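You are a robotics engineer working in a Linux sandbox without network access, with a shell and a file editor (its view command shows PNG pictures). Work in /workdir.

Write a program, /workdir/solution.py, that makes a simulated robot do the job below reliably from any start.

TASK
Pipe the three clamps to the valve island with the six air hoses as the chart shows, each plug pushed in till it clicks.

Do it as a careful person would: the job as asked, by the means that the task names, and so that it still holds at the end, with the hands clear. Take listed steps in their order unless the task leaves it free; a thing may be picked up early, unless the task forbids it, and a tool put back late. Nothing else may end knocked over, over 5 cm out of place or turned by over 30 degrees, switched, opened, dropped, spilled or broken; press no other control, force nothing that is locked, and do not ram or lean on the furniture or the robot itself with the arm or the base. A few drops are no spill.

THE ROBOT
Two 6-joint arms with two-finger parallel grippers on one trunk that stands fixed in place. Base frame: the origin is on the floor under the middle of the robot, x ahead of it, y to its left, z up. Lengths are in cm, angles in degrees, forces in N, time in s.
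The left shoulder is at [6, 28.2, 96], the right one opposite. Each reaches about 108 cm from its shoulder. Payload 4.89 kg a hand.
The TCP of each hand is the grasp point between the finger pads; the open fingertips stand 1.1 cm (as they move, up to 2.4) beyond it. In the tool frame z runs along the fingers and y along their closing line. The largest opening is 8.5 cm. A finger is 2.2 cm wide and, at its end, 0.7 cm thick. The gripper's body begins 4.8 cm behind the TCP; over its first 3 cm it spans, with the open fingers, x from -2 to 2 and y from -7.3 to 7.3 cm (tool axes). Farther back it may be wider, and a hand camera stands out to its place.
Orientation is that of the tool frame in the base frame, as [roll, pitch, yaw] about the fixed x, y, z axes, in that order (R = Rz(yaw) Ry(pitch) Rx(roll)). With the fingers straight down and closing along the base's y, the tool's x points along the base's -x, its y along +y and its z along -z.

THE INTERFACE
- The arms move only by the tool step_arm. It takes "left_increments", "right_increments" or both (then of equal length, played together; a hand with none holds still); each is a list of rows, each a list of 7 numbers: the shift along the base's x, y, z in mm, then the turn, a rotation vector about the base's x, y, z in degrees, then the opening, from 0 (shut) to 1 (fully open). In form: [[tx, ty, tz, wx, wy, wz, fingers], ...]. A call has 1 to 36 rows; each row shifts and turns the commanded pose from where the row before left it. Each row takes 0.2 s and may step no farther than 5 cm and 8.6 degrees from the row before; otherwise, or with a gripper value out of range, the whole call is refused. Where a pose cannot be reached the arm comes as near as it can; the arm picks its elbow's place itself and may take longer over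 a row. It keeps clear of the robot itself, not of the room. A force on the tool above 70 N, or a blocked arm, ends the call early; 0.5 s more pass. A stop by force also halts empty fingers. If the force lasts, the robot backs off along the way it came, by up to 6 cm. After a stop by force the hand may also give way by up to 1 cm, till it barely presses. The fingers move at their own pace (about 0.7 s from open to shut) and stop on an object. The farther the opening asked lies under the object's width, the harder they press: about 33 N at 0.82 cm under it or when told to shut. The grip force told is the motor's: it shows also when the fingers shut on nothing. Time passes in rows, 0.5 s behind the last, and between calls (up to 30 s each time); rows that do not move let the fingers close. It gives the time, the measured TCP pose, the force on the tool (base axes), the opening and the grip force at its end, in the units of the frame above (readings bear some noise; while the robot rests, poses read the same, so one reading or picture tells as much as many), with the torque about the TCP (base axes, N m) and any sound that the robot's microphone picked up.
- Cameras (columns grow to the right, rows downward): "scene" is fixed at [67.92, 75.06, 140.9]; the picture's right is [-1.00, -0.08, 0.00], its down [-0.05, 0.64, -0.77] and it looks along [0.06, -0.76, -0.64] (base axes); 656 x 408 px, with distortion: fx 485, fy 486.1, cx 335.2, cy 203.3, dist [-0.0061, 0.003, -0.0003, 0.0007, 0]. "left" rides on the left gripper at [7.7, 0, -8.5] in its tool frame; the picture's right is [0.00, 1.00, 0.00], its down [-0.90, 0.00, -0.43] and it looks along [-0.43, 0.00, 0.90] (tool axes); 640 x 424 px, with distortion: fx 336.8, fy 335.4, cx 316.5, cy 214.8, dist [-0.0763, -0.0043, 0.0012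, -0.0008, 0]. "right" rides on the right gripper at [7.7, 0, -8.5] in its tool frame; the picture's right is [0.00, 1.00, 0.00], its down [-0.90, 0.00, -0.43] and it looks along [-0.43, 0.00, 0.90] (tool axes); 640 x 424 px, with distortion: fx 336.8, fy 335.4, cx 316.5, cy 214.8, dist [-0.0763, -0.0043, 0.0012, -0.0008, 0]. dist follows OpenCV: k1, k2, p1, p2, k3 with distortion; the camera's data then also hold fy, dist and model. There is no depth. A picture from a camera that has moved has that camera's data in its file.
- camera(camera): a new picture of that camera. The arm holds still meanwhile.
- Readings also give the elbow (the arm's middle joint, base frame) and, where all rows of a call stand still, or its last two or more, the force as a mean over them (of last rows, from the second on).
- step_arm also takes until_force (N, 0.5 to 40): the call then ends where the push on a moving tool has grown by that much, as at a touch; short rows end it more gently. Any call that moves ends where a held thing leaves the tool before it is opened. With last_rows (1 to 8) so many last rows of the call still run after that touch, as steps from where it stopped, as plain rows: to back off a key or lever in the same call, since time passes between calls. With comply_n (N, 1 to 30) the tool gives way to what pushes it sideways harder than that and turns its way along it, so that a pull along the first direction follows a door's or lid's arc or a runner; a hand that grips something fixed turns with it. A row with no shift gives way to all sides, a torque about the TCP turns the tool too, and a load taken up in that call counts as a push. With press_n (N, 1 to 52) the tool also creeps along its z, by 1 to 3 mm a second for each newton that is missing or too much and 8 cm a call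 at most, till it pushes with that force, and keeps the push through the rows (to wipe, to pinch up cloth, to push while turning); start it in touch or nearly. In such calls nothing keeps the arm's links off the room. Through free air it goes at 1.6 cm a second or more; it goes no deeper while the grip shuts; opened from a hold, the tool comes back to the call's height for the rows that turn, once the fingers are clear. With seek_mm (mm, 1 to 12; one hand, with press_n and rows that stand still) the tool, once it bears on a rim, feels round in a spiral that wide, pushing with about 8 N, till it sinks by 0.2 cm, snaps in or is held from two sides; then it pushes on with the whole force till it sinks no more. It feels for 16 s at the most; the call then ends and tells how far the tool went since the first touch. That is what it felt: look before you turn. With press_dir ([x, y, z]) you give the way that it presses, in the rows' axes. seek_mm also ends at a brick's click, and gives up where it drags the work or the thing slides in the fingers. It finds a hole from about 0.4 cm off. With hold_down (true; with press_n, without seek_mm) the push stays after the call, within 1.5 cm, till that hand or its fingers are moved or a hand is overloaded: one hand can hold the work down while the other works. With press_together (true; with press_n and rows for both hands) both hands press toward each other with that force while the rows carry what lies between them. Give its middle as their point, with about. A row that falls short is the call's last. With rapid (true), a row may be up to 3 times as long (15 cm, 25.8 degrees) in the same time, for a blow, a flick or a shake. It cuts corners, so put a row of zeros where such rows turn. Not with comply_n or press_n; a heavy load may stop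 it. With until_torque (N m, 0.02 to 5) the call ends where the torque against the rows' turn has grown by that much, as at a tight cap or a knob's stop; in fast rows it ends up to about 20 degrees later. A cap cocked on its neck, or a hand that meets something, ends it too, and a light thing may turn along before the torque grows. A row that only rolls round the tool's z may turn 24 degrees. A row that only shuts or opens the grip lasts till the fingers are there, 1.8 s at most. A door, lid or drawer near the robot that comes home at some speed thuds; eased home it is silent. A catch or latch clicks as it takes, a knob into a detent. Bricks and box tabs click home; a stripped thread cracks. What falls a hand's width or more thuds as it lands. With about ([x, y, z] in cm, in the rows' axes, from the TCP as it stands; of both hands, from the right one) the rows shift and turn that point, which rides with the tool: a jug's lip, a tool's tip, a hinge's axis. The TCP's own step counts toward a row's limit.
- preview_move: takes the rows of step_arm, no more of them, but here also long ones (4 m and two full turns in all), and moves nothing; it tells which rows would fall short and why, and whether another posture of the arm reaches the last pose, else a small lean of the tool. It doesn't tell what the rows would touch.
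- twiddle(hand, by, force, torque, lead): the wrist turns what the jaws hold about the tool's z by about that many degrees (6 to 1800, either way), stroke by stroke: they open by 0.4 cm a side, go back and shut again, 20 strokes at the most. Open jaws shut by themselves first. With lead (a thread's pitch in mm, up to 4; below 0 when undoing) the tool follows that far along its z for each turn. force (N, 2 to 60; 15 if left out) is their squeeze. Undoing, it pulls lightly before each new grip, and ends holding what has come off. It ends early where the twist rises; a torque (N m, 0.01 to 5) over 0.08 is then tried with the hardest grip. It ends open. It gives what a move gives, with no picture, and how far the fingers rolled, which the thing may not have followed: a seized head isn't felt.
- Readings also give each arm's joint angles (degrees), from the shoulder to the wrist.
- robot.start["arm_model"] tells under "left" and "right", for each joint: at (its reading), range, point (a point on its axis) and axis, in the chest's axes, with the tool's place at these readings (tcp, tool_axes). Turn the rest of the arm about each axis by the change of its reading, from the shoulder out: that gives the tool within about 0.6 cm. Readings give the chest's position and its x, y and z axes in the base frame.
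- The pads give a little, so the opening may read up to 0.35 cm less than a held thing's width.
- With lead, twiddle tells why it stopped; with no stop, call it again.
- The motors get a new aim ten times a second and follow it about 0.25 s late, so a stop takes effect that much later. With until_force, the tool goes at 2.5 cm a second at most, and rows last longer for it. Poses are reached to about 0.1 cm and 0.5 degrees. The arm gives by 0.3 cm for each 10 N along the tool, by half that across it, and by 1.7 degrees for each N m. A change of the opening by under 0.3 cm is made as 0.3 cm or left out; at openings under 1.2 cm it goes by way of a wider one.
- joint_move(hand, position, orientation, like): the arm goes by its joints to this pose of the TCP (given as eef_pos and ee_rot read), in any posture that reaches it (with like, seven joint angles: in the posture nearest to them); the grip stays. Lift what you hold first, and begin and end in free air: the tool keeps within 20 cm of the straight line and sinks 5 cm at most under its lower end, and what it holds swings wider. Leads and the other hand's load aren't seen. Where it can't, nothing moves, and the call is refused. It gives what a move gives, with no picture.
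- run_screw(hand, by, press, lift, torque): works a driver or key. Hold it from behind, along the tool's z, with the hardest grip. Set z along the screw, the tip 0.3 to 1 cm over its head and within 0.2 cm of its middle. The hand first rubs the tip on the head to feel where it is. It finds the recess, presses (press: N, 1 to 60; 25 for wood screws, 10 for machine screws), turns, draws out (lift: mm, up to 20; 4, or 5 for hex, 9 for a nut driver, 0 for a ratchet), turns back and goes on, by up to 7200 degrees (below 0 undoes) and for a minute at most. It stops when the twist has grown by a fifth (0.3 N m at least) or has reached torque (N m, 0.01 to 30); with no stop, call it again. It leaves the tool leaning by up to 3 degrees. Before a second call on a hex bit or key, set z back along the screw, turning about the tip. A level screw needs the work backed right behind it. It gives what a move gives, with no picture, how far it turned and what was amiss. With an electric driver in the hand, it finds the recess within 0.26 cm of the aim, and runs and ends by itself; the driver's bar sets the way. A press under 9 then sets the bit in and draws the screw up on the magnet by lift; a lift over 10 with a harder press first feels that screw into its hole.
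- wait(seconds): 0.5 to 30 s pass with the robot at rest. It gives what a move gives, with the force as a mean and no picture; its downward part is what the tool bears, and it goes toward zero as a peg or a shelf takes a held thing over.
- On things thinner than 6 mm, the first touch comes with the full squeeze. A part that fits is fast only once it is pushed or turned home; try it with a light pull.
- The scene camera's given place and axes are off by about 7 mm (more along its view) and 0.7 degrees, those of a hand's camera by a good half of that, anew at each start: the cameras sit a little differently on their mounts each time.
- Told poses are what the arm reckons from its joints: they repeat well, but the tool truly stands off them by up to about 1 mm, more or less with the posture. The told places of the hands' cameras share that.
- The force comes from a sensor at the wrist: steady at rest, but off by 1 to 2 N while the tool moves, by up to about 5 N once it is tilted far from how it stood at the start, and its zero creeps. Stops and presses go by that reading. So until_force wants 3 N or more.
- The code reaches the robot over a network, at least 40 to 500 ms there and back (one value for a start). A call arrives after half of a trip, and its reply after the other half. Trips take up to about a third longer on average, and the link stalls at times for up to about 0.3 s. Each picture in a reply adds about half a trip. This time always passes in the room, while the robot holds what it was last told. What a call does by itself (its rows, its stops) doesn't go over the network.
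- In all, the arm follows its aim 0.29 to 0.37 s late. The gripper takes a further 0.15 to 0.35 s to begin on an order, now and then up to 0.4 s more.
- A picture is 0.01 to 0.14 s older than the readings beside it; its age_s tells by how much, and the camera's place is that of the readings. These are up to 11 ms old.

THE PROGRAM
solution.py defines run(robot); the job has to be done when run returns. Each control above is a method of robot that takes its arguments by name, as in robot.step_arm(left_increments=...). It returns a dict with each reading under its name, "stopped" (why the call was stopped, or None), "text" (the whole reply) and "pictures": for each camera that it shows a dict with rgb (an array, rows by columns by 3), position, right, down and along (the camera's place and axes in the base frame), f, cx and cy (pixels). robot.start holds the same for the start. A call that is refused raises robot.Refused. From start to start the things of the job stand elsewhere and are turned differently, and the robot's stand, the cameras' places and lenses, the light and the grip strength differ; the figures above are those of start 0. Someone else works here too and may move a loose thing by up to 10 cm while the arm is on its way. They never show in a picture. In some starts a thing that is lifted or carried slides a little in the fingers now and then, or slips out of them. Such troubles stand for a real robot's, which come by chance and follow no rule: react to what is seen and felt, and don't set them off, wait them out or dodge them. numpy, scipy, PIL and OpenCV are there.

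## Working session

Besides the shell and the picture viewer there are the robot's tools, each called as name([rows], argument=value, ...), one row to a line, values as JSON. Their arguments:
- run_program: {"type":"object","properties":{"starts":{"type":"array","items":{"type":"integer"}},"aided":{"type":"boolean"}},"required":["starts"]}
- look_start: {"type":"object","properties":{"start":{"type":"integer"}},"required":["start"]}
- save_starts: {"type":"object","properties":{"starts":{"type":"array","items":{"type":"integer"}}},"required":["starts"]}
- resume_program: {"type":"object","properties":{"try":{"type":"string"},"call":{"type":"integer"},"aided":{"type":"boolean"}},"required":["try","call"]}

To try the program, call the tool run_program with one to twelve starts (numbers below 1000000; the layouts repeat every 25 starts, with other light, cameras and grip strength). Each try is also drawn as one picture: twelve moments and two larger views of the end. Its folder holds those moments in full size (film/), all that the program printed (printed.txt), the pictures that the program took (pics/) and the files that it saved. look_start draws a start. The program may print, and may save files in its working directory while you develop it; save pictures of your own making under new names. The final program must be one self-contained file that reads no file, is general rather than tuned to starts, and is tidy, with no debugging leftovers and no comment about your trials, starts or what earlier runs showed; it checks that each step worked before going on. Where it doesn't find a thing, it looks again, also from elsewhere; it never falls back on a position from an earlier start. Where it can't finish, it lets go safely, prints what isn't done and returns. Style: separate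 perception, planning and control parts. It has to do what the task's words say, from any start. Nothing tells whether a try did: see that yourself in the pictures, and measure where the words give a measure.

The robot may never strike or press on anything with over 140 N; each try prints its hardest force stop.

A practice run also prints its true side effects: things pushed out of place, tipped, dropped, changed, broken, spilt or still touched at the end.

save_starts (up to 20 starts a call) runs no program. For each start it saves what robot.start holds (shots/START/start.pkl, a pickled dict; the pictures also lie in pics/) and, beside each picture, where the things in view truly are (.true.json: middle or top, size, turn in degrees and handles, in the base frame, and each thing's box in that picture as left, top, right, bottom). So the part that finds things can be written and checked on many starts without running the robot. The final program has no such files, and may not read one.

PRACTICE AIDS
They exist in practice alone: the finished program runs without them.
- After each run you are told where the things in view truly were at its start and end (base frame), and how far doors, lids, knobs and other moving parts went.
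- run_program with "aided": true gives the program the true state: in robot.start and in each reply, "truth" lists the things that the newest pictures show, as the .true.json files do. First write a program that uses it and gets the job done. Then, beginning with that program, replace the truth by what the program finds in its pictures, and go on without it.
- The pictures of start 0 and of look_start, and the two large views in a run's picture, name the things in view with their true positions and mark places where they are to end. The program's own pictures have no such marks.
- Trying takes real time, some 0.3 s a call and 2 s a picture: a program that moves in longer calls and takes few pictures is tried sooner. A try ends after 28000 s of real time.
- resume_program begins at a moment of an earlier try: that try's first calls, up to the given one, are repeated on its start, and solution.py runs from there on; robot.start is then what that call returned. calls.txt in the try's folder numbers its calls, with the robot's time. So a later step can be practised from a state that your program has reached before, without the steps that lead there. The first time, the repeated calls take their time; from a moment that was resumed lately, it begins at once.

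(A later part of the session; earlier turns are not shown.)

```bash
cd /workdir && cat src/80_control.py; cat dev/extra.py; cat dev/build.sh
```

```text
# ======================================================================================
# Control
# ======================================================================================

class Setback(Exception):
    """A step did not work; the program looks again and goes on."""


class GiveUp(Exception):
    """The job cannot be finished."""


class Arms:
    """Moves the two arms along straight lines, and takes their cameras' pictures."""

    MAX_ROWS, MAX_TURN = 36, 8.0
    GIVE = 0.025  # cm for each newton

    def __init__(self, robot):
        self.robot, self.readings = robot, robot.start
        self.kinematics = {hand: Kinematics(robot.start["arm_model"][hand], robot.start) for hand in HANDS}
        self.mounts = {hand: np.zeros(6) for hand in HANDS}
        self.openings = dict.fromkeys(HANDS, FULL_OPENING)
        self.sounds = []

    def pose(self, hand):
        axes = Rotation.from_euler("xyz", self.readings[f"{hand}_ee_rot"], degrees=True).as_matrix()
        return Pose(np.array(self.readings[f"{hand}_eef_pos"], float), axes)

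    def opening(self, hand):
        return self.readings[f"{hand}_opening"]

    def force(self, hand):
        return np.array(self.readings[f"{hand}_force"], float)

    def listen(self, reply):
        if reply.get("heard"):
            self.sounds.append(str(reply["heard"]))
        return reply

    def look(self, hand):
        return View(self.listen(self.robot.camera(camera=hand))["pictures"][hand], hand, self.mounts[hand])

    def heard(self, sound):
        """Whether a sound has come since this was last asked."""
        matches = [entry for entry in self.sounds if sound in entry]
        self.sounds = [entry for entry in self.sounds if entry not in matches]
        return bool(matches)

    def rows_along(self, hand, path, step):
        """The rows that take a hand through these poses. It never turns past the back, where the wrist ends."""
        rows, pose = [], self.pose(hand)
        for goal in path:
            headings = [wrap(heading_of(end.axes[:, 1]) - 90) for end in (pose, goal)]
            halfway = Pose((pose.position + goal.position) / 2, tool_axes(np.mean(headings), 0))
            for target in (halfway, goal) if np.ptp(headings) > 160 else (goal,):
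                shift, rotation = target.position - pose.position, turn_between(pose.axes, target.axes)
                count = int(max(np.linalg.norm(shift) / step, np.linalg.norm(rotation) / self.MAX_TURN)) + 1
                rows += [[*(10 * shift / count), *(rotation / count)]] * count
                pose = target
        return rows

    def play(self, rows, **options):
        """Plays rows of increments, given by hand. Tells why they were stopped, or None."""
        length = max(map(len, rows.values()))
        for first in range(0, length, self.MAX_ROWS):
            last = min(first + self.MAX_ROWS, length)
            increments = {f"{hand}_increments": [[*map(float, row), self.openings[hand] / FULL_OPENING]
                                                 for row in (own + [[0.0] * 6] * length)[first:last]]
                          for hand, own in rows.items()}
            self.readings = self.listen(self.robot.step_arm(**increments, **options))
            if self.readings["stopped"]:
                return self.readings["stopped"]
        return None

    def travel(self, paths, step=4.5):
        """Moves through free air along paths of poses, given by hand."""
        stopped = self.play({hand: self.rows_along(hand, path, step) for hand, path in paths.items()})
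        if stopped:
            raise Setback(stopped)

    def check_arrival(self, hand, goal):
        pose = self.pose(hand)
        shift, rotation = goal.position - pose.position, turn_between(pose.axes, goal.axes)
        if np.linalg.norm(shift) > 0.5 or np.linalg.norm(rotation) > 3:
            raise Setback(f"the {hand} hand fell short of its aim")

    def reach(self, hand, *path, step=4.5):
        """Moves one hand through free air, and makes sure that it arrives."""
        self.travel({hand: path}, step)
        self.check_arrival(hand, path[-1])

    def feel(self, hand, *path, force, step):
        """Moves a hand along a path until it meets a force. Tells whether it did."""
        return self.play({hand: self.rows_along(hand, path, step)}, until_force=force) is not None

    def ease_off(self, hand, way):
        """Takes back most of the push that a hand keeps up along `way`, and never so much that it pulls."""
        push = -self.force(hand) @ way
        if push > 8:
            self.play({hand: self.rows_along(hand, [self.pose(hand).moved(-self.GIVE * (push - 4) * way)], 0.2)})

    def seek(self, hand, way, force):
        """Feels for a hole with what the hand holds, and presses it in."""
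        self.play({hand: [[0.0] * 6] * 3}, press_n=force, seek_mm=4, press_dir=[float(x) for x in way])

    def grip(self, hand, opening):
        self.openings[hand] = opening
        self.play({hand: [[0.0] * 6]})


class Fitter:
    """Does the job: finds the ports, reads the chart, and then pushes in one plug after another."""

    MAX_ROUNDS = 60
    STANDOFF = NIPPLE_LENGTH + 2.2
    RIM_FORCE, PUSH, SNAG_FORCE, DRAG_FORCE = 12.0, 30.0, 4.5, 6.0

    def __init__(self, robot):
        self.arms = Arms(robot)
        self.scene = None
        self.attempts = {}
        self.touchdowns = {}
        self.hooked = set()

    def work(self):
        ports, views = self.find_ports()
        self.scene = Scene(ports)
        self.read_chart(views)
        self.measure_bench()
        for _ in range(self.MAX_ROUNDS):
            try:
                if self.advance():
                    return
            except Setback as setback:
                print(f"Looking again: {setback}")
                self.recover()
        raise GiveUp("too many attempts")

    def advance(self):
        """Takes the next step. Tells whether the job is done."""
        scene = self.scene
        if self.arms.heard("pop") or scene.unlatched() or not scene.free_ports():
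            scene.check_seats(self.look_at_row())
            if scene.unlatched():
                self.press_home(scene.unlatched()[0])
                return False
            if not scene.free_ports():
                return True
        jobs = self.survey()
        if not jobs:
            raise Setback("a plug or its hose was not found")
        job = min(jobs, key=lambda job: self.attempts.get(job.plug, 0) // 4)
        self.attempts[job.plug] = self.attempts.get(job.plug, 0) + 1
        if not scene.is_found(job.plug, job.mate) and scene.is_found(job.mate, job.plug):
            scene.follow_hose(job.plug, job.mate)
        if scene.overhangs(job.plug):
            self.retrieve(job)
        else:
            self.tackle(job)
        return False

    def report(self):
        """What is still to be done."""
        if self.scene is None:
            return "no hose is fitted"
        done = [plug.port for plug in self.scene.plugs if plug.clicked]
        missing = [str(k) for k, port in enumerate(self.scene.ports, 1) if port not in done]
        return f"counted from the left, these ports have no plug clicked in: {', '.join(missing) or 'none'}"

    # ---- looking ---------------------------------------------------------------------

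    def look_from(self, poses):
        self.arms.openings = dict.fromkeys(HANDS, FULL_OPENING)
        self.arms.travel({hand: [pose] for hand, pose in poses.items()})
        return [self.arms.look(hand) for hand in poses]

    def look_with_both(self, middle, spread, heading=0.0, tilt=0.0, lean=0.0):
        """Two pictures, from poses that mirror each other about a point."""
        return self.look_from({hand: Pose(middle + (0, SIDE[hand] * spread, 0),
                                          tool_axes(SIDE[hand] * heading, tilt, SIDE[hand] * lean)) for hand in HANDS})

    def look_with_one(self, hand, pose):
        """A picture from one hand, with the other out of the way."""
        other = other_hand(hand)
        self.arms.travel({hand: [pose], other: [parked_pose(self.scene, other)]})
        return self.arms.look(hand)

    def look_at_row(self, spread=15.0):
        row = self.scene.row
        return self.look_with_both(row.point(-7, 0, row.origin[2] + 16), spread)

    def find_ports(self):
        """Gives the ports from left to right, and the pictures that show them."""
        views, row = [], None
        for x, y, z, tilt in ((62, 0, 98, 40), (72, 0, 100, 15), (58, 8, 102, 25), (66, -8, 96, 30), (50, 0, 100, 35)):
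            views += self.look_with_both(np.array([x, y, z], float), 19, 0, tilt)
            row = find_port_row([ring for view in views for ring in find_rings(view)])
            if row:
                break
        else:
            raise GiveUp("the ports were not found")
        close_looks = ((-13, 0, 19, -25, 20, 0), (-12, 0, 16, 15, 20, -20), (-15, 0, 20, -10, 35, 15),
                       (-14, 6, 16, 0, 20, 0), (-14, -6, 16, 0, 20, 0), (-20, 0, 24, -10, 30, 0))
        for count, (depth, lateral, spread, heading, tilt, lean) in enumerate(close_looks, 1):
            views += self.look_with_both(row[0] + (depth, lateral, 11), spread, heading, tilt, lean)
            if count >= 3:
                ports = locate_ports(views, self.arms.mounts)
                if len(ports) == PORT_COUNT and all(a.colour != b.colour for a, b in itertools.pairwise(ports)):
                    return ports, views
        raise GiveUp("not all twelve ports were found")

    def read_chart(self, label_views):
        scene, row = self.scene, self.scene.row
        hands = sorted(HANDS, key=lambda hand: -SIDE[hand] * row.origin[1])
        for hand, spread, depth, tilt in zip(hands * 2, (20, 15, 12.5, 24), (-10, -10, -7, -18), (68, 68, 62, 64)):
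            pose = Pose(row.point(depth, 3 * SIDE[hand], row.origin[2] + 22), tool_axes(row.heading, tilt))
            scene.partner = read_piping(self.look_with_one(hand, pose), label_views, row, scene.ports)
            if scene.partner:
                return
            label_views = label_views + self.look_at_row(spread)
        raise GiveUp("the chart could not be read")

    def measure_bench(self):
        row = self.scene.row
        for depth, spread, height in ((-20, 15, 22), (-26, 15, 26), (-16, 18, 18)):
            views = self.look_with_both(row.point(depth, 0, row.origin[2] + height), spread)
            self.scene.bench = find_bench_height(views, row, lambda points: row.local(points)[0] < -3)
            if self.scene.bench is not None:
                return
        raise GiveUp("no plugs were found on the bench")

    def survey(self):
        """Looks over the bench, from more places until the next job is beyond doubt. Gives the jobs."""
        scene = self.scene
        scene.begin_survey()
        for depth, spread, height in ((-20, 17, 36), (-29, 15, 34), (-15, 27, 30), (-18, 14, 22)):
            scene.add_overviews(self.look_with_both(scene.row.point(depth, 0, scene.bench + height), spread))
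            jobs = plan_jobs(scene)
            if (len(scene.plugs) == PORT_COUNT and jobs and is_certain(scene, jobs[0])
                    and scene.is_found(jobs[0].plug, jobs[0].mate)):
                break
        return jobs

    def inspect(self, hand, plug):
        """Takes a close look at a plug."""
        heading = self.scene.row.heading + np.clip(wrap(plug.heading - self.scene.row.heading), -90, 90)
        poses = [camera_pose(plug.centre, 21, heading, tilt) for tilt in (0, 8, 16, 24)]
        reached = (pose for pose in poses if self.arms.kinematics[hand].slack(pose) >= LEAST_SLACK)
        view = self.look_with_one(hand, next(reached, poses[-1]))
        before = plug.centre
        self.scene.track([view])
        if np.linalg.norm(plug.centre - before) > 3:
            raise Setback(f"a {plug.colour} plug has moved")
        return view

    # ---- handling --------------------------------------------------------------------

    def tackle(self, job):
        """Pushes a plug in if its port is certain and the fingers can get at it, or else brings it into the open."""
        scene, kinematics, plug = self.scene, self.arms.kinematics, job.plug
        hand, tilts = choose_hand(scene, kinematics, plug, job.port)
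        views = [self.inspect(hand, plug), *scene.views]
        lying = find_raised_plug(views[:3], plug)
        plug.centre, plug.axis = lying.centre, lying.axis
        failures = self.touchdowns.setdefault(plug, [])
        grip, taken = plan_grip(scene, kinematics, views, plug, hand, tilts, failures), plug
        direct = grip is not None and is_certain(scene, job)
        if grip is None:
            taken = plug if plug.axis @ scene.row.axis > -0.2 else replace(plug, axis=-plug.axis)
            grip = plan_any_grip(scene, kinematics, views, taken, failures)
        patience = 1.0 + 0.2 * self.attempts[plug]
        cost = np.inf if grip is None else grip.cost + 3 * (plug in self.hooked) + 2 * (not direct)
        self.hooked.discard(plug)
        haul = plan_haul(scene, kinematics, views, job, failures) if cost > patience else None
        if haul and 0.5 * haul.cost + patience < cost:
            failures.append(haul.pose.position)
            return self.haul(haul)
        if grip is None:
            raise Setback(f"the fingers cannot get at a {plug.colour} plug")
        failures.append(grip.touchdown[0].position)
        if grip.hand != hand:
            self.approach(grip.hand, grip.touchdown[0])
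        held = self.pick_up(taken, grip)
        if direct:
            return self.connect(job, grip, held)
        side = np.sign(wrap(plug.heading - scene.row.heading))
        return self.put_down(job, grip, held, scene.row.heading - (0 if taken is plug else 110 * side))

    def let_go(self):
        """Opens a hand that holds something a little, and lifts it clear."""
        for hand in HANDS:
            if self.arms.openings[hand] == 0:
                self.arms.grip(hand, max(self.arms.opening(hand) + 1.1, 1.5))
            self.lift_clear(hand)

    def lift_clear(self, hand):
        """Lifts a hand above the work. A taut hose that clings to a finger is given slack, so that it slips off."""
        arms = self.arms
        for _ in range(6):
            pose = arms.pose(hand)
            rise = self.scene.row.origin[2] + 12 - pose.position[2]
            if rise < 1 or not arms.feel(hand, pose.moved(rise * UP), force=self.SNAG_FORCE, step=0.5):
                return
            pose, slack = arms.pose(hand), unit(arms.force(hand) * (1, 1, 0) + 0.01 * self.scene.row.axis)
            ends = [pose.moved(distance * slack) for distance in (4, 2, 1)]
            arms.feel(hand, next((end for end in ends if hand_is_clear(self.scene, end, arms.opening(hand))), pose),
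                      force=2 * self.SNAG_FORCE, step=0.5)
        raise GiveUp(f"the {hand} hand is caught")

    def recover(self):
        """Lets go after a setback. What a hand holds in the air is set down first."""
        arms = self.arms
        for hand in HANDS:
            pose = arms.pose(hand)
            drop = pose.position[2] - (self.scene.bench + FINGER_REACH + 0.5)
            if arms.openings[hand] == 0 and arms.opening(hand) > 0.15 and drop > 1 and not self.scene.unlatched():
                arms.feel(hand, pose.moved(-drop * UP), force=4, step=0.5)
        self.let_go()

    def take(self, grasp, overshoot=0.0):
        """Brings the open fingers round a thing and shuts them. Tells whether they hold something of its width."""
        arms, hand = self.arms, grasp.hand
        pose, arms.openings[hand] = grasp.touchdown
        backward = -pose.axes[:, 2]
        arms.reach(hand, *[pose.moved(9 * backward)] * 3, pose.moved(2.4 * backward), step=2.5)
        arms.feel(hand, pose.moved(-overshoot * backward), force=4, step=0.3)
        if arms.pose(hand).position[2] - pose.position[2] > 0.22:
            raise Setback("something lies under the fingers")
        if grasp.slide:
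            arms.grip(hand, grasp.opening)
            arms.feel(hand, *grasp.slide[1:], grasp.pose, force=self.DRAG_FORCE, step=0.3)
        arms.grip(hand, 0.0)
        return grasp.widths[0] < arms.opening(hand) < grasp.widths[1]

    def drag(self, hand, shift):
        """Drags what a hand holds along the bench, as far as it goes lightly."""
        start = self.arms.pose(hand)
        end = start.moved(shift)
        self.arms.feel(hand, start.moved(0.4 * UP), end.moved(0.4 * UP), force=self.DRAG_FORCE, step=0.5)

    def approach(self, hand, pose):
        """Brings a hand high above a pose, with the other out of the way."""
        self.arms.travel({hand: [pose.moved(14 * UP)], other_hand(hand): [parked_pose(self.scene, other_hand(hand))]})

    def catch(self, grasp):
        """Takes hold of a hose or of one of a plug's ends."""
        self.approach(grasp.hand, grasp.pose)
        if not self.take(grasp, overshoot=0.2):
            raise Setback(f"the fingers missed a hose or its plug and closed to {self.arms.opening(grasp.hand):.2f} cm")

    def haul(self, grasp):
        """Drags a plug into the open."""
        self.catch(grasp)
        self.drag(grasp.hand, grasp.shift)
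        self.let_go()

    def retrieve(self, job):
        """Lifts a plug that hangs over the bench's edge by its hose, and lays it down farther in."""
        failures = self.touchdowns.setdefault(job.plug, [])
        plan = plan_retrieval(self.scene, self.arms.kinematics, self.scene.views, job, failures)
        if plan is None:
            raise Setback(f"a {job.plug.colour} plug hangs over the edge, and the fingers cannot get at its hose")
        grasp, path = plan
        failures.append(grasp.pose.position)
        self.catch(grasp)
        self.arms.feel(grasp.hand, *path, force=self.DRAG_FORCE, step=1.0)
        self.recover()

    def pick_up(self, plug, grasp):
        """Grips a plug and draws it out from under other hoses. Gives its pose in the tool's frame."""
        arms, hand = self.arms, grasp.hand
        if self.take(grasp) and grasp.slide:
            plug = self.correct_grip(plug, grasp)
        held = as_gripped(plug, arms.pose(hand))
        if grasp.shift is not None:
            self.drag(hand, grasp.shift)
        if not BODY_WIDTHS[0] < arms.opening(hand) < BODY_WIDTHS[1]:
            raise Setback(f"the fingers missed a {plug.colour} plug and closed to {arms.opening(hand):.2f} cm")
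        return held

    def correct_grip(self, plug, grasp):
        """Looks whether a plug gave way to the sliding fingers, and follows it. Gives the plug as it lies now."""
        arms, hand = self.arms, grasp.hand
        tool = arms.pose(hand)
        seen = find_held_plug(arms.look(hand), in_base(as_gripped(plug, tool), tool), tool)
        better = seen and plan_regrip(self.scene, tool, seen, grasp.opening)
        if not better:
            return plug
        arms.grip(hand, grasp.opening)
        arms.feel(hand, better, force=self.DRAG_FORCE, step=0.3)
        arms.grip(hand, 0.0)
        return replace(plug, centre=seen.centre)

    def carry(self, hand, plug, goal):
        """Carries a held plug over the other hoses. If one holds it back, it is brought back to where it was."""
        arms = self.arms

        def stopped_on(path):
            stopped = arms.feel(hand, *path, force=self.DRAG_FORCE, step=2.5)
            if arms.opening(hand) < BODY_RADIUS:
                raise Setback(f"a {plug.colour} plug has slipped out of the fingers")
            return stopped

        path = plan_carry(self.scene, arms.pose(hand), goal)
        if stopped_on(path) and any(map(stopped_on, plan_unhooking(self.scene, arms.pose(hand), path))):
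            stopped_on(path[:1])
            self.hooked.add(plug)
            raise Setback(f"a hose holds a {plug.colour} plug back")
        arms.check_arrival(hand, goal)

    def connect(self, job, grasp, held):
        """Carries a held plug to its port and pushes it in, or else lays it down to be taken afresh."""
        self.carry(grasp.hand, job.plug, placing_pose(held, seated_plug(job.port, self.STANDOFF)))
        if not self.push_in(grasp.hand, held, job.plug, job.port):
            self.put_down(job, grasp, held, self.scene.row.heading)
            raise Setback(f"a {job.plug.colour} plug did not go in")
        self.let_go()

    def push_in(self, hand, held, plug, port):
        """Lines a held plug up by sight and pushes it in. Tells whether it stays in the port.

        If the fingers are in the way of the last push, the plug is left unlatched, to be gripped afresh.
        """
        arms = self.arms
        for _ in range(2):
            view, tool = arms.look(hand), arms.pose(hand)
            seen = find_held_plug(view, in_base(held, tool), tool)
            if seen is None:
                return False
            held = in_tool(seen, tool)
            home = plan_seating(arms.kinematics[hand], held, Port(port.colour, sight_port(view, port), port.axis))
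            if home is None:
                return False
            arms.reach(hand, home.moved(-(NIPPLE_LENGTH + 0.5) * port.axis), step=0.6)
            self.scene.seat(plug, port)
            if arms.feel(hand, home.moved(-LATCH_TRAVEL * port.axis), force=self.RIM_FORCE, step=0.08):
                arms.seek(hand, port.axis, self.RIM_FORCE)
            if (arms.pose(hand).position - home.position) @ port.axis > 0.45 - NIPPLE_LENGTH:
                plug.clicked = nose_room(held) > 0.17 and self.click_in(hand, home, port)
                return True
            self.scene.unseat(plug)
            arms.reach(hand, home.moved(-self.STANDOFF * port.axis), step=0.6)
        return False

    def click_in(self, hand, home, port):
        """Pushes a plug that has entered its port straight on, and eases off again. Tells whether it clicked."""
        arms = self.arms
        for overshoot in (0.6, 1.1):
            pose = arms.pose(hand)
            stroke = (home.position - pose.position) @ port.axis + overshoot
            arms.feel(hand, pose.moved(stroke * port.axis), force=self.PUSH, step=0.08)
            arms.ease_off(hand, port.axis)
            if arms.heard("snap"):
                return True
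        return False

    def put_down(self, job, grasp, held, heading):
        """Lays a held plug on an open part of the bench."""
        pose = plan_put_down(self.scene, self.arms.kinematics, grasp, held, job.port, heading)
        self.carry(grasp.hand, job.plug, pose.moved(1.5 * UP))
        self.arms.feel(grasp.hand, pose, force=4, step=0.3)
        job.plug.centre = in_base(held, pose).centre
        self.let_go()

    def press_home(self, plug):
        """Takes a plug that stands out of its port, and pushes it the rest of the way."""
        scene, port = self.scene, plug.port
        hand, tilts = choose_hand(scene, self.arms.kinematics, plug, port)
        tilt = tilts[0] if tilts else max(TILTS)
        pose = plug_pose(scene, plug, tilt)
        gap = (seated_plug(port).centre - plug.centre) @ port.axis
        plug.clicked = gap < 0  # a slight doubt is worth one attempt only
        self.approach(hand, pose)
        if not self.take(Grasp(hand, pose, 2.6, BODY_WIDTHS)):
            raise Setback(f"the fingers missed a {plug.colour} plug in its port")
        plug.clicked = self.click_in(hand, pose.moved(gap * port.axis), port) or gap < LATCH_TRAVEL / 2
        self.let_go()

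    def withdraw(self):
        """Lets go, and takes both hands away from the work."""
        if self.scene is not None:
            self.let_go()
            self.arms.travel({hand: [parked_pose(self.scene, hand)] for hand in HANDS})


def run(robot):
    fitter = Fitter(robot)
    try:
        fitter.work()
        print("All six hoses are fitted as the chart shows.")
    except (GiveUp, Setback, robot.Refused) as reason:
        print(f"Not finished ({reason}): {fitter.report()}.")
    with contextlib.suppress(GiveUp, Setback, robot.Refused):
        fitter.withdraw()
_wrap(Fitter, 'find_ports', after=lambda r, s: _say('ports', r[0][0].position, r[0][-1].position, s.arms.mounts))
def _pp(r, v, lv, row, P):
    got = r and [P.index(r[q]) for q in P]
    _say('chart', 'ok' if got == [4, 5, 8, 9, 0, 1, 10, 11, 2, 3, 6, 7] else got)
_wrap(_G, 'read_piping', after=_pp)
_wrap(Fitter, 'measure_bench', after=lambda r, s: _say('bench %.2f' % s.scene.bench))
def _sv(r, s):
    sc = s.scene
    _say('SURVEY', ' '.join('%d%s(%.0f,%.0f,h%.0f,%.2f)' % (sc.plugs.index(p), p.colour[0], *sc.row.local(p.centre), p.heading, p.score) for p in sc.loose()),
         '||', ' '.join('%d-%d v%.0f m%.0f' % (*map(sc.plugs.index, h.plugs), sc.votes.get(frozenset(h.plugs), 0), min(h.margin, 99)) for c in COLOURS for h in sc.hoses(c)))
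_wrap(Fitter, 'survey', after=_sv)
_SNAP = {}
def _adv(s):
    sc = s.scene; v, sc.views = sc.views, []
    _SNAP[len(_LOG)] = _pickle.dumps(([(p.colour, p.position, p.axis) for p in sc.ports], s.arms.mounts, sc.bench,
        [(p.colour, p.centre, p.axis, p.score, p.port and sc.ports.index(p.port), p.clicked) for p in sc.plugs]))
    sc.views = v
    if not _LIVE: _pickle.dump(_SNAP, open('snap.pkl', 'wb'))
_wrap(Fitter, 'advance', before=_adv)
_wrap(Fitter, 'tackle', before=lambda s, j: _say('JOB', s.scene.plugs.index(j.plug), '%s(%.1f,%.1f,h%.0f)' % (j.plug.colour[0], *s.scene.row.local(j.plug.centre), j.plug.heading), s.scene.ports.index(j.port), j.port.position))
_wrap(Fitter, 'inspect', after=lambda r, s, h, p: _say('  inspect', _P(p)))
_wrap(_G, 'find_raised_plug', after=lambda r, v, p: r is p or _say('NOTE raised %.1f' % (r.centre[2] - p.centre[2])))
_wrap(_G, 'plan_grip', after=lambda r, *a: _say('NOTE', 'nogrip' if r is None else 'c%.2f' % r.cost))
_wrap(_G, 'plan_haul', after=lambda r, sc, a, v, j, f: _say('NOTE', 'nohaul' if r is None else 'haul%.2f' % r.cost))
_wrap(Fitter, 'haul', before=lambda s, g: _say('NOTE HAUL@(%.0f,%.0f)by(%.0f,%.0f)' % (*s.scene.row.local(g.pose.position), *g.shift[:2])))
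_wrap(Fitter, 'take', before=lambda s, g, **k: (_say('  take', g.pose.position), _say('NOTE %s%d o%.1f z%.2f' % (g.hand[0], np.degrees(np.arccos(min(1, -g.pose.axes[2, 2]))) + 0.01, g.opening, g.pose.position[2] - s.scene.bench) + ('' if not g.slide else ' SLIDE%.1f/%.1f' % (-(g.slide[0].position - g.slide[1].position) @ g.slide[1].axes[:, 0], g.entry_opening)) + ('' if g.shift is None or g.widths != BODY_WIDTHS else ' BACK%.1f' % np.linalg.norm(g.shift)))))
_wrap(Fitter, 'press_home', before=lambda s, p: _say('JOB', s.scene.plugs.index(p), 'PRESS', s.scene.ports.index(p.port)))
_wrap(_G, 'plan_put_down', after=lambda r, sc, *a: _say('NOTE PUTDOWN(%.0f,%.0f)h%.0f' % (*sc.row.local(r.position), a[-1])))
_wrap(_G, 'plan_unhooking', before=lambda *a: _say('NOTE UNHOOK'))
_wrap(Fitter, 'click_in', after=lambda r, *a: r or _say('NOTE NOCLICK'))
_wrap(_G, 'find_held_plug', after=lambda r, v, e, t: _say('NOTE held', None if r is None else 'p%.0f s%.2f %.2f,%.2f,%.2f' % (np.degrees(np.arcsin(r.axis[2])), r.score, *(r.centre - e.centre))))
_wrap(_G, 'sight_port', after=lambda r, v, p: _say('  ring', r - p.position))
_wrap(_G, 'find_seat_gap', after=lambda r, v, p: _say('NOTE', 'g-' if r is None else 'g%.2f' % r))
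_wrap(Scene, 'check_seats', before=lambda s, v: _say('JOB seats'))
_wrap(_G, 'plan_seating', after=lambda r, a, h, p: _say('NOTE room%.2f' % nose_room(h) + ('' if r else ' BADHOLD t%.0f' % tilt_of(h))))
_wrap(Scene, 'follow_hose', after=lambda r, s, p, m: _say('NOTE', 'FOLLOW(%.0f,%.0f)' % s.row.local(p.centre)))
_wrap(_G, 'plan_regrip', after=lambda r, sc, t, p, o: _say('NOTE', ('REGRIP' if r else 'ok') + '%.1f' % nose_room(in_tool(p, t))))
_wrap(Fitter, 'retrieve', before=lambda s, j: _say('JOB', s.scene.plugs.index(j.plug), 'RETRIEVE', s.scene.ports.index(j.port)))
_wrap(_G, 'plan_retrieval', after=lambda r, sc, *a: _say('NOTE', r and 'AT(%.0f,%.0f)TO(%.0f,%.0f)' % (*sc.row.local(r[0].pose.position), *sc.row.local(r[1][-1].position))))
#!/bin/bash
# build.sh [final]
cd /workdir
cat src/*.py > solution.py
if [ "$1" != final ]; then
  python3 - <<'PY'
import os
e=open('/workdir/dev/extra.py').read()
if os.path.exists('/workdir/dev/extra2.py'): e+=open('/workdir/dev/extra2.py').read()
open('/workdir/solution.py','a').write('\n_EXTRA = '+repr(e)+open('/workdir/dev/hook.py').read())
PY
fi
python3 -c "import ast;ast.parse(open('/workdir/solution.py').read())" && wc -l solution.py
```

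```bash
cd /workdir && cat src/30_ports.py; cat dev/t29.py; cat dev/clean.py
```

```text
# ---- ports ---------------------------------------------------------------------------

@dataclass
class Ring:
    """A round patch of colour in a picture, which may be the collar of a port."""
    view: View
    colour: str
    pixel: np.ndarray
    span: float

    def fits(self, point):
        diameter = self.span * np.linalg.norm(point - self.view.position)
        return 0.65 < diameter / RING_DIAMETER < 1.4


@dataclass(eq=False)
class Port:
    colour: str
    position: np.ndarray
    axis: np.ndarray = None


def find_rings(view):
    rings = []
    height, width = view.rgb.shape[:2]
    for colour, level in (("blue", 0.2), ("red", 0.3)):
        tint = view.tint[colour]
        outlines = cv2.findContours((tint > level).astype(np.uint8), cv2.RETR_EXTERNAL, cv2.CHAIN_APPROX_NONE)[0]
        for outline in outlines:
            x, y, w, h = cv2.boundingRect(outline)
            if min(w, h) < 5 or max(w, h) > 70 or min(x, y, width - x - w, height - y - h) < 4:
                continue
            window = np.s_[y - 3:y + h + 3, x - 3:x + w + 3]
            disc = np.zeros((h + 6, w + 6), np.uint8)
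            cv2.drawContours(disc, [outline], 0, 1, cv2.FILLED, offset=(3 - x, 3 - y))
            shape = cv2.moments(disc)
            small, large = np.linalg.eigvalsh([[shape["mu20"], shape["mu11"]], [shape["mu11"], shape["mu02"]]])
            roundness = shape["m00"] ** 2 / (4 * np.pi * np.sqrt(max(small * large, 1e-9)))
            if roundness < 0.95 or large > 7 * small or view.hidden[window].any():
                continue
            soft = ramp(tint[window], level - 0.08, level + 0.08) * cv2.dilate(disc, np.ones((3, 3), np.uint8))
            mass = cv2.moments(np.maximum(soft, cv2.erode(disc, np.ones((3, 3), np.uint8))).astype(np.float32))
            pixel = np.array([mass["m10"], mass["m01"]]) / mass["m00"] + (x - 3, y - 3)
            rays = view.local_rays(outline[:, 0])
            span = np.linalg.norm(rays[:, None] - rays[None], axis=-1).max() + 0.7 / view.focal[0]
            rings.append(Ring(view, colour, pixel, span))
    return rings


def meeting_point(first, second):
    """Where the rays to two rings pass closest, and by how much they miss."""
    rays = np.array([ring.view.rays(ring.pixel) for ring in (first, second)])
    origins = np.array([ring.view.position for ring in (first, second)])
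    ranges = np.linalg.lstsq(rays.T * (1, -1), origins[1] - origins[0], rcond=None)[0]
    ends = origins + np.maximum(ranges, 0)[:, None] * rays
    return ends.mean(axis=0), np.linalg.norm(ends[0] - ends[1])


def find_port_row(rings):
    """The longest level row of rings that two views of one camera agree on: its middle and direction."""
    points, colours = [], []
    for first, second in itertools.combinations(rings, 2):
        if first.colour == second.colour and first.view.hand == second.view.hand and first.view is not second.view:
            point, miss = meeting_point(first, second)
            parallax = np.linalg.norm(unit(point - first.view.position) - unit(point - second.view.position))
            if miss < 0.6 and parallax > 0.15 and first.fits(point) and second.fits(point):
                points.append(point)
                colours.append(first.colour)
    points, colours, best = np.array(points), np.array(colours), []
    for a, b in itertools.combinations(range(len(points)), 2):
        along = (points[b] - points[a]) * (1, 1, 0)
        if np.linalg.norm(along) < 7 or abs(unit(along)[1]) < 0.7:
            continue
        offsets = points - (points[a] + points[b]) / 2
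        near = np.linalg.norm(np.cross(offsets, unit(along)), axis=1) < 1.3
        blue, red = points[near & (colours == "blue")], points[near & (colours == "red")]
        paired = abs(np.linalg.norm(blue[:, None] - red[None], axis=-1) - PORT_PITCH) < 0.8
        row = [*blue[paired.any(axis=1)], *red[paired.any(axis=0)]]
        best = max(best, row, key=len)
    if len(best) < 5:
        return None
    best = np.array(best)
    slope = np.polyfit(best[:, 1], best[:, 0], 1)[0]
    across = unit(np.array([slope, 1.0, 0.0]))
    middle = best.mean(axis=0)
    reach = (best - middle) @ across
    return middle + across * (reach.max() + reach.min()) / 2, across


def gather_ports(rings, middle, across, slack):
    """Group the rings that lie on the row into ports, from left to right, each with its sightings."""
    sightings = []
    for ring in rings:
        ray, origin = ring.view.rays(ring.pixel), ring.view.position
        reach, place = np.linalg.lstsq(np.array([ray, -across]).T, middle - origin, rcond=None)[0]
        point = middle + place * across
        if reach > 0 and np.linalg.norm(origin + reach * ray - point) < slack and ring.fits(point):
            sightings.append((place, ring))
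    ports = []
    for colour in COLOURS:
        own = sorted((s for s in sightings if s[1].colour == colour), key=lambda s: s[0])
        breaks = np.flatnonzero(np.diff([place for place, _ in own]) > 2.0) + 1
        for group in np.split(np.arange(len(own)), breaks):
            if len(group) >= 2:
                place = np.median([own[k][0] for k in group])
                ports.append((Port(colour, middle + place * across), [own[k][1] for k in group]))
    return sorted(ports, key=lambda entry: -entry[0].position @ across)


def adjust_ports_and_mounts(gathered, mounts):
    """Bundle adjustment: refines the ports' places and each camera's seat on its hand, in place."""
    rings = [ring for _, seen in gathered for ring in seen]
    views = list({id(ring.view): ring.view for ring in rings}.values())
    port_of = np.array([k for k, (_, seen) in enumerate(gathered) for _ in seen])
    view_of = np.array([views.index(ring.view) for ring in rings])
    hand_of = np.array([HANDS.index(ring.view.hand) for ring in rings])
    rays = np.array([ring.view.local_rays(ring.pixel) for ring in rings])
    origins = np.array([ring.view.told_position for ring in rings])
    axes = np.array([ring.view.told_axes for ring in rings])
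    count = len(gathered)

    def unpack(x):
        return x[:12].reshape(2, 6), x[12:12 + 3 * count].reshape(-1, 3), x[12 + 3 * count:].reshape(-1, 3)

    def misfit(x):
        seats, places, wander = unpack(x)
        local = np.einsum("nij,ni->nj", axes, places[port_of] - origins - wander[view_of]) - seats[hand_of, :3]
        local = np.einsum("nij,ni->nj", turn(seats[:, 3:])[hand_of], local)
        error = (unit(local) - rays) / 0.0007
        error /= (1 + (error ** 2).sum(axis=1, keepdims=True) / 4) ** 0.35
        spread = places - places.mean(axis=0)
        off_line = spread[:, 0] - spread[:, 1] * (spread[:, 0] @ spread[:, 1]) / (spread[:, 1] @ spread[:, 1])
        return np.concatenate([error.ravel(), seats.ravel() / 0.4, wander.ravel() / 0.04,
                               spread[:, 2] / 0.05, off_line / 0.1])

    start = np.concatenate([mounts[hand] for hand in HANDS] + [port.position for port, _ in gathered]
                           + [np.zeros(3 * len(views))])
    seats, places, _ = unpack(least_squares(misfit, start, method="lm", ftol=1e-4, x_scale=0.1).x)
    for hand, seat in zip(HANDS, seats):
        mounts[hand][:] = seat
    across = unit(np.array([np.polyfit(places[:, 1], places[:, 0], 1)[0], 1.0, 0.0]))
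    for (port, _), place in zip(gathered, places):
        port.position, port.axis = place, np.cross(across, UP)
    return places.mean(axis=0), across


def locate_ports(views, mounts):
    """All ports that the views show, from left to right; calibrates the cameras on the way."""
    rings = [ring for view in views for ring in find_rings(view)]
    row = find_port_row(rings)
    if row is None:
        return []
    for slack in (1.4, 0.4):
        gathered = gather_ports(rings, *row, slack)
        if len(gathered) < 4:
            return []
        row = adjust_ports_and_mounts(gathered, mounts)
    return [port for port, _ in gathered]


def find_fall(profiles, steps, level):
    """Along each profile, the step nearest to zero at which it falls below `level`, and whether it does."""
    falls = (profiles[:, :-1] >= level) & (profiles[:, 1:] < level)
    index = np.argmin(np.where(falls, abs(steps[:-1]), np.inf), axis=1)
    rows = np.arange(len(profiles))
    inner, outer = profiles[rows, index], profiles[rows, index + 1]
    return steps[index] + (steps[1] - steps[0]) * (inner - level) / np.maximum(inner - outer, 1e-6), falls.any(axis=1)


def sight_port(view, port):
    """Where a close picture puts a free port on its block's face; its known place if the collar is hidden."""
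    angles = np.linspace(0, 2 * np.pi, 32, endpoint=False)
    plane = np.array([np.cross(UP, port.axis), UP])
    outward = np.column_stack([np.cos(angles), np.sin(angles)])
    steps = np.linspace(-0.3, 0.3, 31)
    shift = np.zeros(2)
    for _ in range(2):
        lines = port.position + (shift + outward[:, None] * (RING_DIAMETER / 2 + steps)[:, None]) @ plane
        profiles = view.at(view.tint[port.colour], lines)
        inside, outside = np.percentile(profiles[:, :12], 80), max(np.median(profiles[:, 22:]), 0.0)
        offsets, found = find_fall(profiles, steps, (inside + outside) / 2)
        if found.sum() < 14 or inside - outside < 0.12:
            return port.position
        fit = least_squares(lambda x: np.append(outward[found] @ x[:2] + x[2] - offsets[found], x[2] / 2),
                            np.zeros(3), loss="cauchy", f_scale=0.03)
        shift += fit.x[:2]
    return port.position + shift @ plane


from clean import *
S=load(); R=Clean(S,'031_start150')
V=[R.view(n) for n in list(R.F)[:10]]
P=S.locate_ports(V,R.mounts); sc=S.Scene(P); sc.bench=74.0
rc=S.read_column
def spy(chart,labels):
    sco=np.array([[S.last_letter_likeness(chart,w,l) for l in labels] for w in S.find_names(chart,labels)]); print('   ',np.round(sco,2).tolist()); return rc(chart,labels)
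S.read_column=spy
for c,extra in ((17,[]),(22,[19,20]),(27,[24,25]),(32,[29,30])):
    V+= [R.view(n) for n in extra]; r=S.read_piping(R.view(c),V,sc.row,P); print(c,r and [P.index(r[q]) for q in P])
L=[v for v in V if v.hand=='left']
print([S.read_label(L,sc.row,pair) is not None for pair in zip(P[::2],P[1::2])])
for n in (41,495,497,461):
    v=R.view(n); print('  ',n,v.glare,' '.join('%s(%.2f,%.2f,%.0f|%.2f)'%(p.colour[0],*p.centre[:2],p.heading,p.score) for p in S.find_plugs(v,74.75,lambda p:sc.in_sight(v,sc.block_top,p))))
print('bench',S.find_bench_height([R.view(34),R.view(35)],sc.row,lambda p:sc.row.local(p)[0]<-3))
# views of a run made with the clean file, by call number
import sys,glob,json,os,cv2,numpy as np
sys.path.insert(0,'/workdir/dev')
from lib import load
class Clean:
    def __init__(s,S,name):
        s.S=S; s.d=glob.glob('/workdir/runs/'+name)[0]
        fs=[f for f in sorted(glob.glob(s.d+'/pics/*.png'),key=lambda f:int(os.path.basename(f).split('_')[0])) if not os.path.basename(f).startswith('000_')]
        calls=[int(l.split()[0]) for l in open(s.d+'/calls.txt') if 'camera' in l]
        s.F=dict(zip(calls,fs)); s.mounts={h:np.zeros(6) for h in S.HANDS}
    def view(s,n):
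        f=s.F[n]; h=f.split('_')[-1][:-4]
        return s.S.View(dict(json.load(open(f[:-3]+'json')),rgb=cv2.imread(f)[...,::-1].copy()),h,s.mounts[h])
    def sheet(s,ns,crop=True):
        ims=[]
        for n in ns:
            im=cv2.imread(s.F[n])[::-1,::-1].copy()
            if crop: im=im[90:,90:550].copy()
            cv2.putText(im,'#%d %s'%(n,s.F[n].split('_')[-1][:-4]),(5,im.shape[0]-8),0,0.6,(0,255,0),2); ims.append(im)
        n=min(len(ims),4 if crop else 3)
        while len(ims)%n: ims.append(ims[0]*0)
        cv2.imwrite('/workdir/v/a.png',np.vstack([np.hstack(ims[i:i+n]) for i in range(0,len(ims),n)]))
```

```bash
cd /workdir/dev && python3 t29.py; cat ../runs/031_start150/printed.txt | head -20; cat ../src/60_scene.py
```

```text
    [[0.99, -0.08, 0.4], [0.78, 0.19, 0.35], [0.81, 0.14, 0.52]]
    [[0.78, 0.0, 0.0], [0.98, 0.0, 0.0], [0.59, 0.0, 0.0]]
17 None
    [[0.43, 0.4, 0.04], [0.66, 0.17, 0.28], [0.0, 0.0, 0.0]]
    [[0.85, 0.4, 0.33], [0.51, 0.59, 0.66], [0.0, 0.0, 0.0]]
22 None
    [[0.99, 0.62, 0.87], [0.77, 0.58, 0.85], [0.79, 0.47, 0.97]]
    [[0.78, 0.74, 0.49], [0.98, 0.62, 0.41], [0.58, 0.65, 0.6]]
27 None
    [[0.71, 0.51, 0.58], [0.54, 0.71, 0.52], [0.68, 0.7, 0.81]]
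    [[0.73, 0.95, 0.62], [0.86, 0.66, 0.37], [0.51, 0.74, 0.66]]
32 [4, 5, 8, 9, 0, 1, 10, 11, 2, 3, 6, 7]
[True, True, True, True, True, False]
   41 1.0 b(73.83,-26.45,14|0.88) b(75.02,-31.07,14|0.86) r(74.47,-21.32,-14|0.81) r(82.01,12.82,-18|0.69) r(83.43,17.41,-19|0.69) b(80.61,29.55,-11|0.68) b(78.32,-3.50,-4|0.66) r(77.89,2.29,-22|0.66) r(75.69,-16.71,-14|0.66) b(78.00,-8.22,-4|0.63) r(79.56,6.35,-26|0.57)
   495 1.0 b(73.86,-26.45,14|0.92) b(75.05,-31.08,14|0.89) r(81.23,2.03,-57|0.87) b(78.25,-6.85,-58|0.83) r(74.52,-21.33,-14|0.83) r(75.73,-16.71,-14|0.72) b(89.32,31.03,3|0.70) b(69.59,14.50,-78|0.60) b(69.80,19.86,-123|0.47) b(68.62,14.28,-105|0.47)
   497 1.0 r(74.63,-21.10,-15|1.00) r(81.27,2.23,-56|1.00) b(78.34,-6.71,-60|0.99) b(73.96,-26.25,16|0.82) r(75.84,-16.50,-16|0.78) r(88.55,3.72,-2|0.64)
   461 1.0 b(75.07,-31.14,15|0.81) b(78.25,-7.12,-56|0.74) r(75.78,-16.86,-17|0.71) r(74.56,-21.40,-15|0.59)
bench 73.82537220227226
Looking again: something lies under the fingers
Looking again: the fingers cannot get at a red plug
Looking again: something lies under the fingers
Looking again: the fingers cannot get at a red plug
Looking again: the fingers cannot get at a blue plug
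Looking again: the fingers cannot get at a blue plug
Looking again: the fingers cannot get at a blue plug
Looking again: the fingers cannot get at a blue plug
Looking again: the fingers cannot get at a red plug
Looking again: the fingers cannot get at a red plug
Looking again: the fingers cannot get at a red plug
Looking again: the fingers cannot get at a red plug
Looking again: the fingers cannot get at a blue plug
Looking again: the fingers cannot get at a blue plug
Looking again: the fingers cannot get at a blue plug
Looking again: the fingers cannot get at a blue plug
Looking again: the fingers cannot get at a red plug
Looking again: the fingers cannot get at a red plug
Looking again: the fingers cannot get at a red plug
Looking again: the fingers cannot get at a red plug
# ---- what is known of the bench ------------------------------------------------------

class Row:
    """The frame of the row of ports: depth into the blocks, and distance to the left of the row's middle."""

    def __init__(self, ports):
        self.origin = (ports[0].position + ports[-1].position) / 2
        self.axis, self.across = ports[0].axis, np.cross(UP, ports[0].axis)
        self.heading = heading_of(self.axis)
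        self.half_span = (ports[0].position - self.origin) @ self.across

    def local(self, points):
        return (points - self.origin) @ self.axis, (points - self.origin) @ self.across

    def to_edge(self, points):
        """How far inside the bench's front edge these places are."""
        return BENCH_DEPTH + self.local(points)[0]

    def point(self, depth, lateral, height):
        return (self.origin * (1, 1, 0) + np.multiply.outer(depth, self.axis)
                + np.multiply.outer(lateral, self.across) + height * UP)


@dataclass(eq=False)
class Hose:
    """Two plugs that belong together, and by how much the next best pairing is worse."""
    plugs: tuple
    margin: float


def pairings(items):
    if not items:
        yield []
    for k in range(1, len(items)):
        for rest in pairings(items[1:k] + items[k + 1:]):
            yield [(items[0], items[k])] + rest


class Scene:
    """The ports, the plugs, and the evidence of which plugs share a hose."""

    def __init__(self, ports):
        self.ports, self.row = ports, Row(ports)
        self.partner = {}
        self.bench = None
        self.plugs, self.views = [], []
        self.votes, self.old_votes, self.traces = {}, {}, {}
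        self.doubted = set()

    def loose(self):
        return [plug for plug in self.plugs if plug.port is None]

    def unlatched(self):
        return [plug for plug in self.plugs if plug.port and not plug.clicked]

    def free_ports(self):
        return [port for port in self.ports if all(plug.port is not port for plug in self.plugs)]

    def links(self):
        """The pairs of ports that a hose is to join, each with its left port first."""
        return [(port, self.partner[port]) for k, port in enumerate(self.ports) if self.partner[port] in self.ports[k:]]

    def block_top(self, points):
        """How high the blocks and the chart stand at these places."""
        depth, lateral = self.row.local(points)
        rise = np.select([depth > 10, depth > 3, depth > -0.3], [30, 6, 2.4], -np.inf)
        return np.where(abs(lateral) < self.row.half_span + 3.4, self.row.origin[2] + rise, -np.inf)

    def top(self, points):
        """How high the blocks, the chart and the seated plugs stand at these places."""
        depth, lateral = self.row.local(points)
        top = self.block_top(points)
        for plug in self.plugs:
            if plug.port:
                near = (depth > -3.8) & (abs(lateral - self.row.local(plug.centre)[1]) < 1.1)
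                top = np.where(near, np.maximum(top, self.row.origin[2] + 1.0), top)
        return top

    def in_sight(self, view, top, points):
        """Whether a camera sees these places on the bench past the things whose height `top` tells."""
        sight = view.position - points
        clear = np.ones(len(points), bool)
        for height in self.row.origin[2] + np.array([-3.0, -0.6, 0.0, 0.6, 2.0]):
            clear &= top(points + sight * ((height - points[:, 2]) / sight[:, 2])[:, None]) < height
        return clear

    def detect(self, views):
        """The loose plugs in these pictures, the clearest first, each once.

        One in line with a seated plug counts only where both cameras see it, or where one is known to lie.
        """
        height = self.bench + BODY_RADIUS
        sightings = [(view, plug) for view in views
                     for plug in find_plugs(view, height, partial(self.in_sight, view, self.block_top))
                     if plug.score > 0.56]
        ranked = []
        for view, plug in sightings:
            confirmed = any(plug.coincides(other) for seen_in, other in sightings if seen_in.hand != view.hand)
            if confirmed or any(map(plug.coincides, self.loose())) or self.in_sight(view, self.top, plug.centre[None]):
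                distance = np.linalg.norm(plug.centre - view.position)
                ranked.append((plug.score + 0.15 * confirmed - 0.004 * distance, plug))
        plugs = []
        for _, plug in sorted(ranked, key=lambda entry: -entry[0]):
            if all(np.linalg.norm(plug.centre - other.centre) > 1.2 for other in plugs):
                plugs.append(plug)
        return plugs

    def track(self, views):
        """Brings the loose plugs up to date with these pictures. One that should show but doesn't scores 0."""
        detected = self.detect(views)
        for colour in COLOURS:
            own = [plug for plug in self.plugs if plug.colour == colour]
            known = [plug for plug in own if plug.port is None]
            found = [plug for plug in detected if plug.colour == colour][:PLUGS_PER_COLOUR - len(own) + len(known)]
            shown = [plug for plug in known if any(view.shows([plug.tip, plug.tail]).all() for view in views)]
            for plug in shown:
                plug.score = 0.0
            for limit, candidates in ((1.2, known), (np.inf, shown)):
                gaps = np.array([[np.linalg.norm(a.centre - b.centre) for b in found] for a in candidates])
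                gaps = gaps.reshape(len(candidates), len(found))
                matches = [(candidates[i], found[j]) for i, j in zip(*linear_sum_assignment(np.minimum(gaps, limit)))
                           if gaps[i, j] < limit]
                for plug, sighting in matches:
                    plug.centre, plug.axis, plug.score = sighting.centre, sighting.axis, sighting.score
                    found.remove(sighting)
                    if plug in shown:
                        shown.remove(plug)
            self.plugs += found[:PLUGS_PER_COLOUR - len(own)]

    def unfinished(self, colour):
        """The plugs of the hoses that still have a loose end."""
        free = self.free_ports()
        return [plug for plug in self.plugs
                if plug.colour == colour and (plug.port is None or self.partner[plug.port] in free)]

    def begin_survey(self):
        self.old_votes = {pair: 0.35 * (self.old_votes.get(pair, 0) + self.votes.get(pair, 0))
                          for pair in {*self.old_votes, *self.votes}}
        self.views, self.traces = [], {}

    def add_overviews(self, views):
        """Finds the loose plugs and traces their hoses, in these pictures and the survey's earlier ones."""
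        self.views += views
        self.track(self.views)
        self.votes = {}
        for view, colour in itertools.product(self.views, COLOURS):
            plugs = [plug for plug in self.unfinished(colour) if view.frames(plug.tail)]
            costs = hose_costs(view, colour)
            for k, plug in enumerate(plugs[:-1]):
                traces = trace_hose(view, costs, plug, plugs[k + 1:], self.bench + HOSE_RADIUS)
                for other, (cost, course) in zip(plugs[k + 1:], traces):
                    pair = frozenset((plug, other))
                    if WORST_TRACE - cost > self.votes.get(pair, 0):
                        self.votes[pair] = WORST_TRACE - cost
                        self.traces[plug, other] = course, view.position
                        self.traces[other, plug] = course[::-1], view.position

    def overhangs(self, plug):
        return self.row.to_edge(plug.centre) < 0

    def is_found(self, plug, mate):
        """Whether a plug is on the bench and showed clearly, or its hose led to where it is thought to lie."""
        return not self.overhangs(plug) and (plug.score > 0.65 or self.votes.get(frozenset((plug, mate)), 0) > 5)

    def other_courses(self, plug):
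        """The courses in space of the hoses that have a plug's colour but are known to join other plugs."""
        seated = {other.port: other for other in self.plugs if other.port and other.colour == plug.colour}
        pairs = [hose.plugs for hose in self.hoses(plug.colour) if plug not in hose.plugs]
        pairs += [(seated[left], seated[right]) for left, right in self.links() if left in seated and right in seated]
        costs = [hose_costs(view, plug.colour) for view in self.views]
        for first, second in pairs:
            cost, course, view = best_trace(self.views, costs, first, second, self.bench + HOSE_RADIUS)
            if cost < WORST_TRACE:
                yield lift_course(self.views, plug.colour, course, view.position)

    def follow_hose(self, plug, mate):
        """Takes a lost plug to lie at the far end of its mate's hose, which may hang over the bench's edge."""
        height, others, costs = self.bench + HOSE_RADIUS, list(self.other_courses(plug)), []
        for view in self.views:
            own = hose_costs(view, plug.colour)
            beyond = self.row.to_edge(view.on_plane(np.indices(own.shape)[::-1].transpose(1, 2, 0), height * UP)) < 0
            taken = np.zeros_like(own)
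            for course in others:
                draw_beads(taken, view, course, 2 * HOSE_RADIUS, 0.5)
            costs.append(np.maximum(np.where(beyond, np.minimum(own, 0.15), own), taken))
        cost, course, view = best_trace(self.views, costs, mate, None, height)
        if cost < 2 * WORST_TRACE:
            self.traces[plug, mate] = course[::-1], view.position
            plug.axis, plug.score = unit(course[-1] - course[-5]), 0.0
            plug.centre = plug.centre - plug.tail + course[-1] + (BODY_RADIUS - HOSE_RADIUS) * UP

    def course(self, views, plug, mate):
        """Points along the hose from a plug to its mate; if it was not traced, along its first stretch only."""
        if (plug, mate) in self.traces:
            return lift_course(views, plug.colour, *self.traces[plug, mate])
        return plug.tail - np.arange(12)[:, None] * TRACE_STEP * plug.axis - (BODY_RADIUS - HOSE_RADIUS) * UP

    def hoses(self, colour):
        """The likeliest way to pair the plugs of the hoses that are not finished."""
        plugs = self.unfinished(colour)
        plugs += [None] * (PLUGS_PER_COLOUR - sum(plug.colour == colour for plug in self.plugs))
        possible = [pairs for pairs in pairings(plugs) if not any(a and b and a.port and b.port for a, b in pairs)]
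        ranked = sorted(((sum(self.votes.get(frozenset(pair), 0) + self.old_votes.get(frozenset(pair), 0)
                              for pair in pairs), pairs) for pairs in possible), key=lambda entry: -entry[0])
        best, chosen = ranked[0]
        return [Hose(pair, min((best - total for total, pairs in ranked if pair not in pairs), default=np.inf))
                for pair in chosen if None not in pair]

    @staticmethod
    def seat(plug, port, gap=0.0):
        seated = seated_plug(port, gap)
        plug.centre, plug.axis, plug.score, plug.port = seated.centre, seated.axis, 1.0, port

    def unseat(self, plug):
        plug.centre = plug.centre * (1, 1, 0) + (self.bench + BODY_RADIUS) * UP - 3 * plug.axis
        plug.port, plug.clicked, plug.score = None, False, 0.0

    def check_seats(self, views):
        """Brings the plugs in the ports up to date with close pictures of the row.

        One that stands out only a little farther than its neighbours is doubted once.
        """
        gaps = {}
        for plug in self.plugs:
            showing = [view for view in views if plug.port and view.shows([plug.port.position, plug.tail]).all()]
            gap = find_seat_gap(showing, plug.port) if showing else None
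            if gap is not None:
                gaps[plug] = gap
            elif showing:
                self.unseat(plug)
        places = np.array([self.row.local(plug.centre)[1] for plug in gaps]) / self.row.half_span
        for (plug, gap), usual in zip(gaps.items(), trend(places, np.minimum(list(gaps.values()), 0))):
            if not plug.clicked or gap > (LATCH_TRAVEL / 2 if plug in self.doubted else usual + 0.045):
                self.doubted.add(plug)
                self.seat(plug, plug.port, gap)
                plug.clicked = False


class Crowding:
    """A map of what is in the fingers' way on the bench: 1 under a raised hose, less on one that lies flat."""

    CELL = 0.25
    CORNER = (-BENCH_DEPTH - 3.5, -62.0)

    def __init__(self, scene, views, *ignored):
        """`ignored` are lines of points along things that are to be moved."""
        self.row = scene.row
        depth, lateral = np.meshgrid(np.arange(self.CORNER[0], 12, self.CELL),
                                     np.arange(self.CORNER[1], -self.CORNER[1], self.CELL))
        ground = scene.row.point(depth, lateral, scene.bench)
        others = np.ones(depth.shape, np.float32)
        for line in ignored:
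            cv2.polylines(others, [np.round(self.cells(line)).astype(np.int32)], False, 0, int(1.5 / self.CELL))
        taken = np.max([occupancy(views, ground + height * UP) * (1.0 if height > 1.4 else 0.5)
                        for height in np.arange(HOSE_RADIUS, 4.3, 0.35)], axis=0)
        self.taken = np.maximum(taken * others, 0.6 * (scene.top(ground) > scene.bench)).astype(np.float32)
        self.blurred = {}

    def cells(self, points):
        return (np.stack(self.row.local(points), axis=-1) - self.CORNER) / self.CELL

    def around(self, points, blur):
        """The crowding at these places, averaged over about `blur` around each."""
        if blur not in self.blurred:
            self.blurred[blur] = cv2.GaussianBlur(self.taken, (0, 0), blur / self.CELL)
        return View.sample(self.blurred[blur], self.cells(points), outside=1.0)

    def at_grips(self, centres, axes, doubt):
        """What it costs to grip plugs that lie, within `doubt`, at these poses."""
        along, across = (grid.ravel() for grid in np.meshgrid((-1.3, -0.4, 0.5), np.linspace(-1.8, 1.8, 7)))
        points = centres[:, None] + along[:, None] * axes[:, None] + across[:, None] * np.cross(UP, axes)[:, None]
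        return 7.5 * self.around(points, doubt).mean(axis=1) + 0.3 * np.maximum(9.5 - self.row.to_edge(centres), 0)
```

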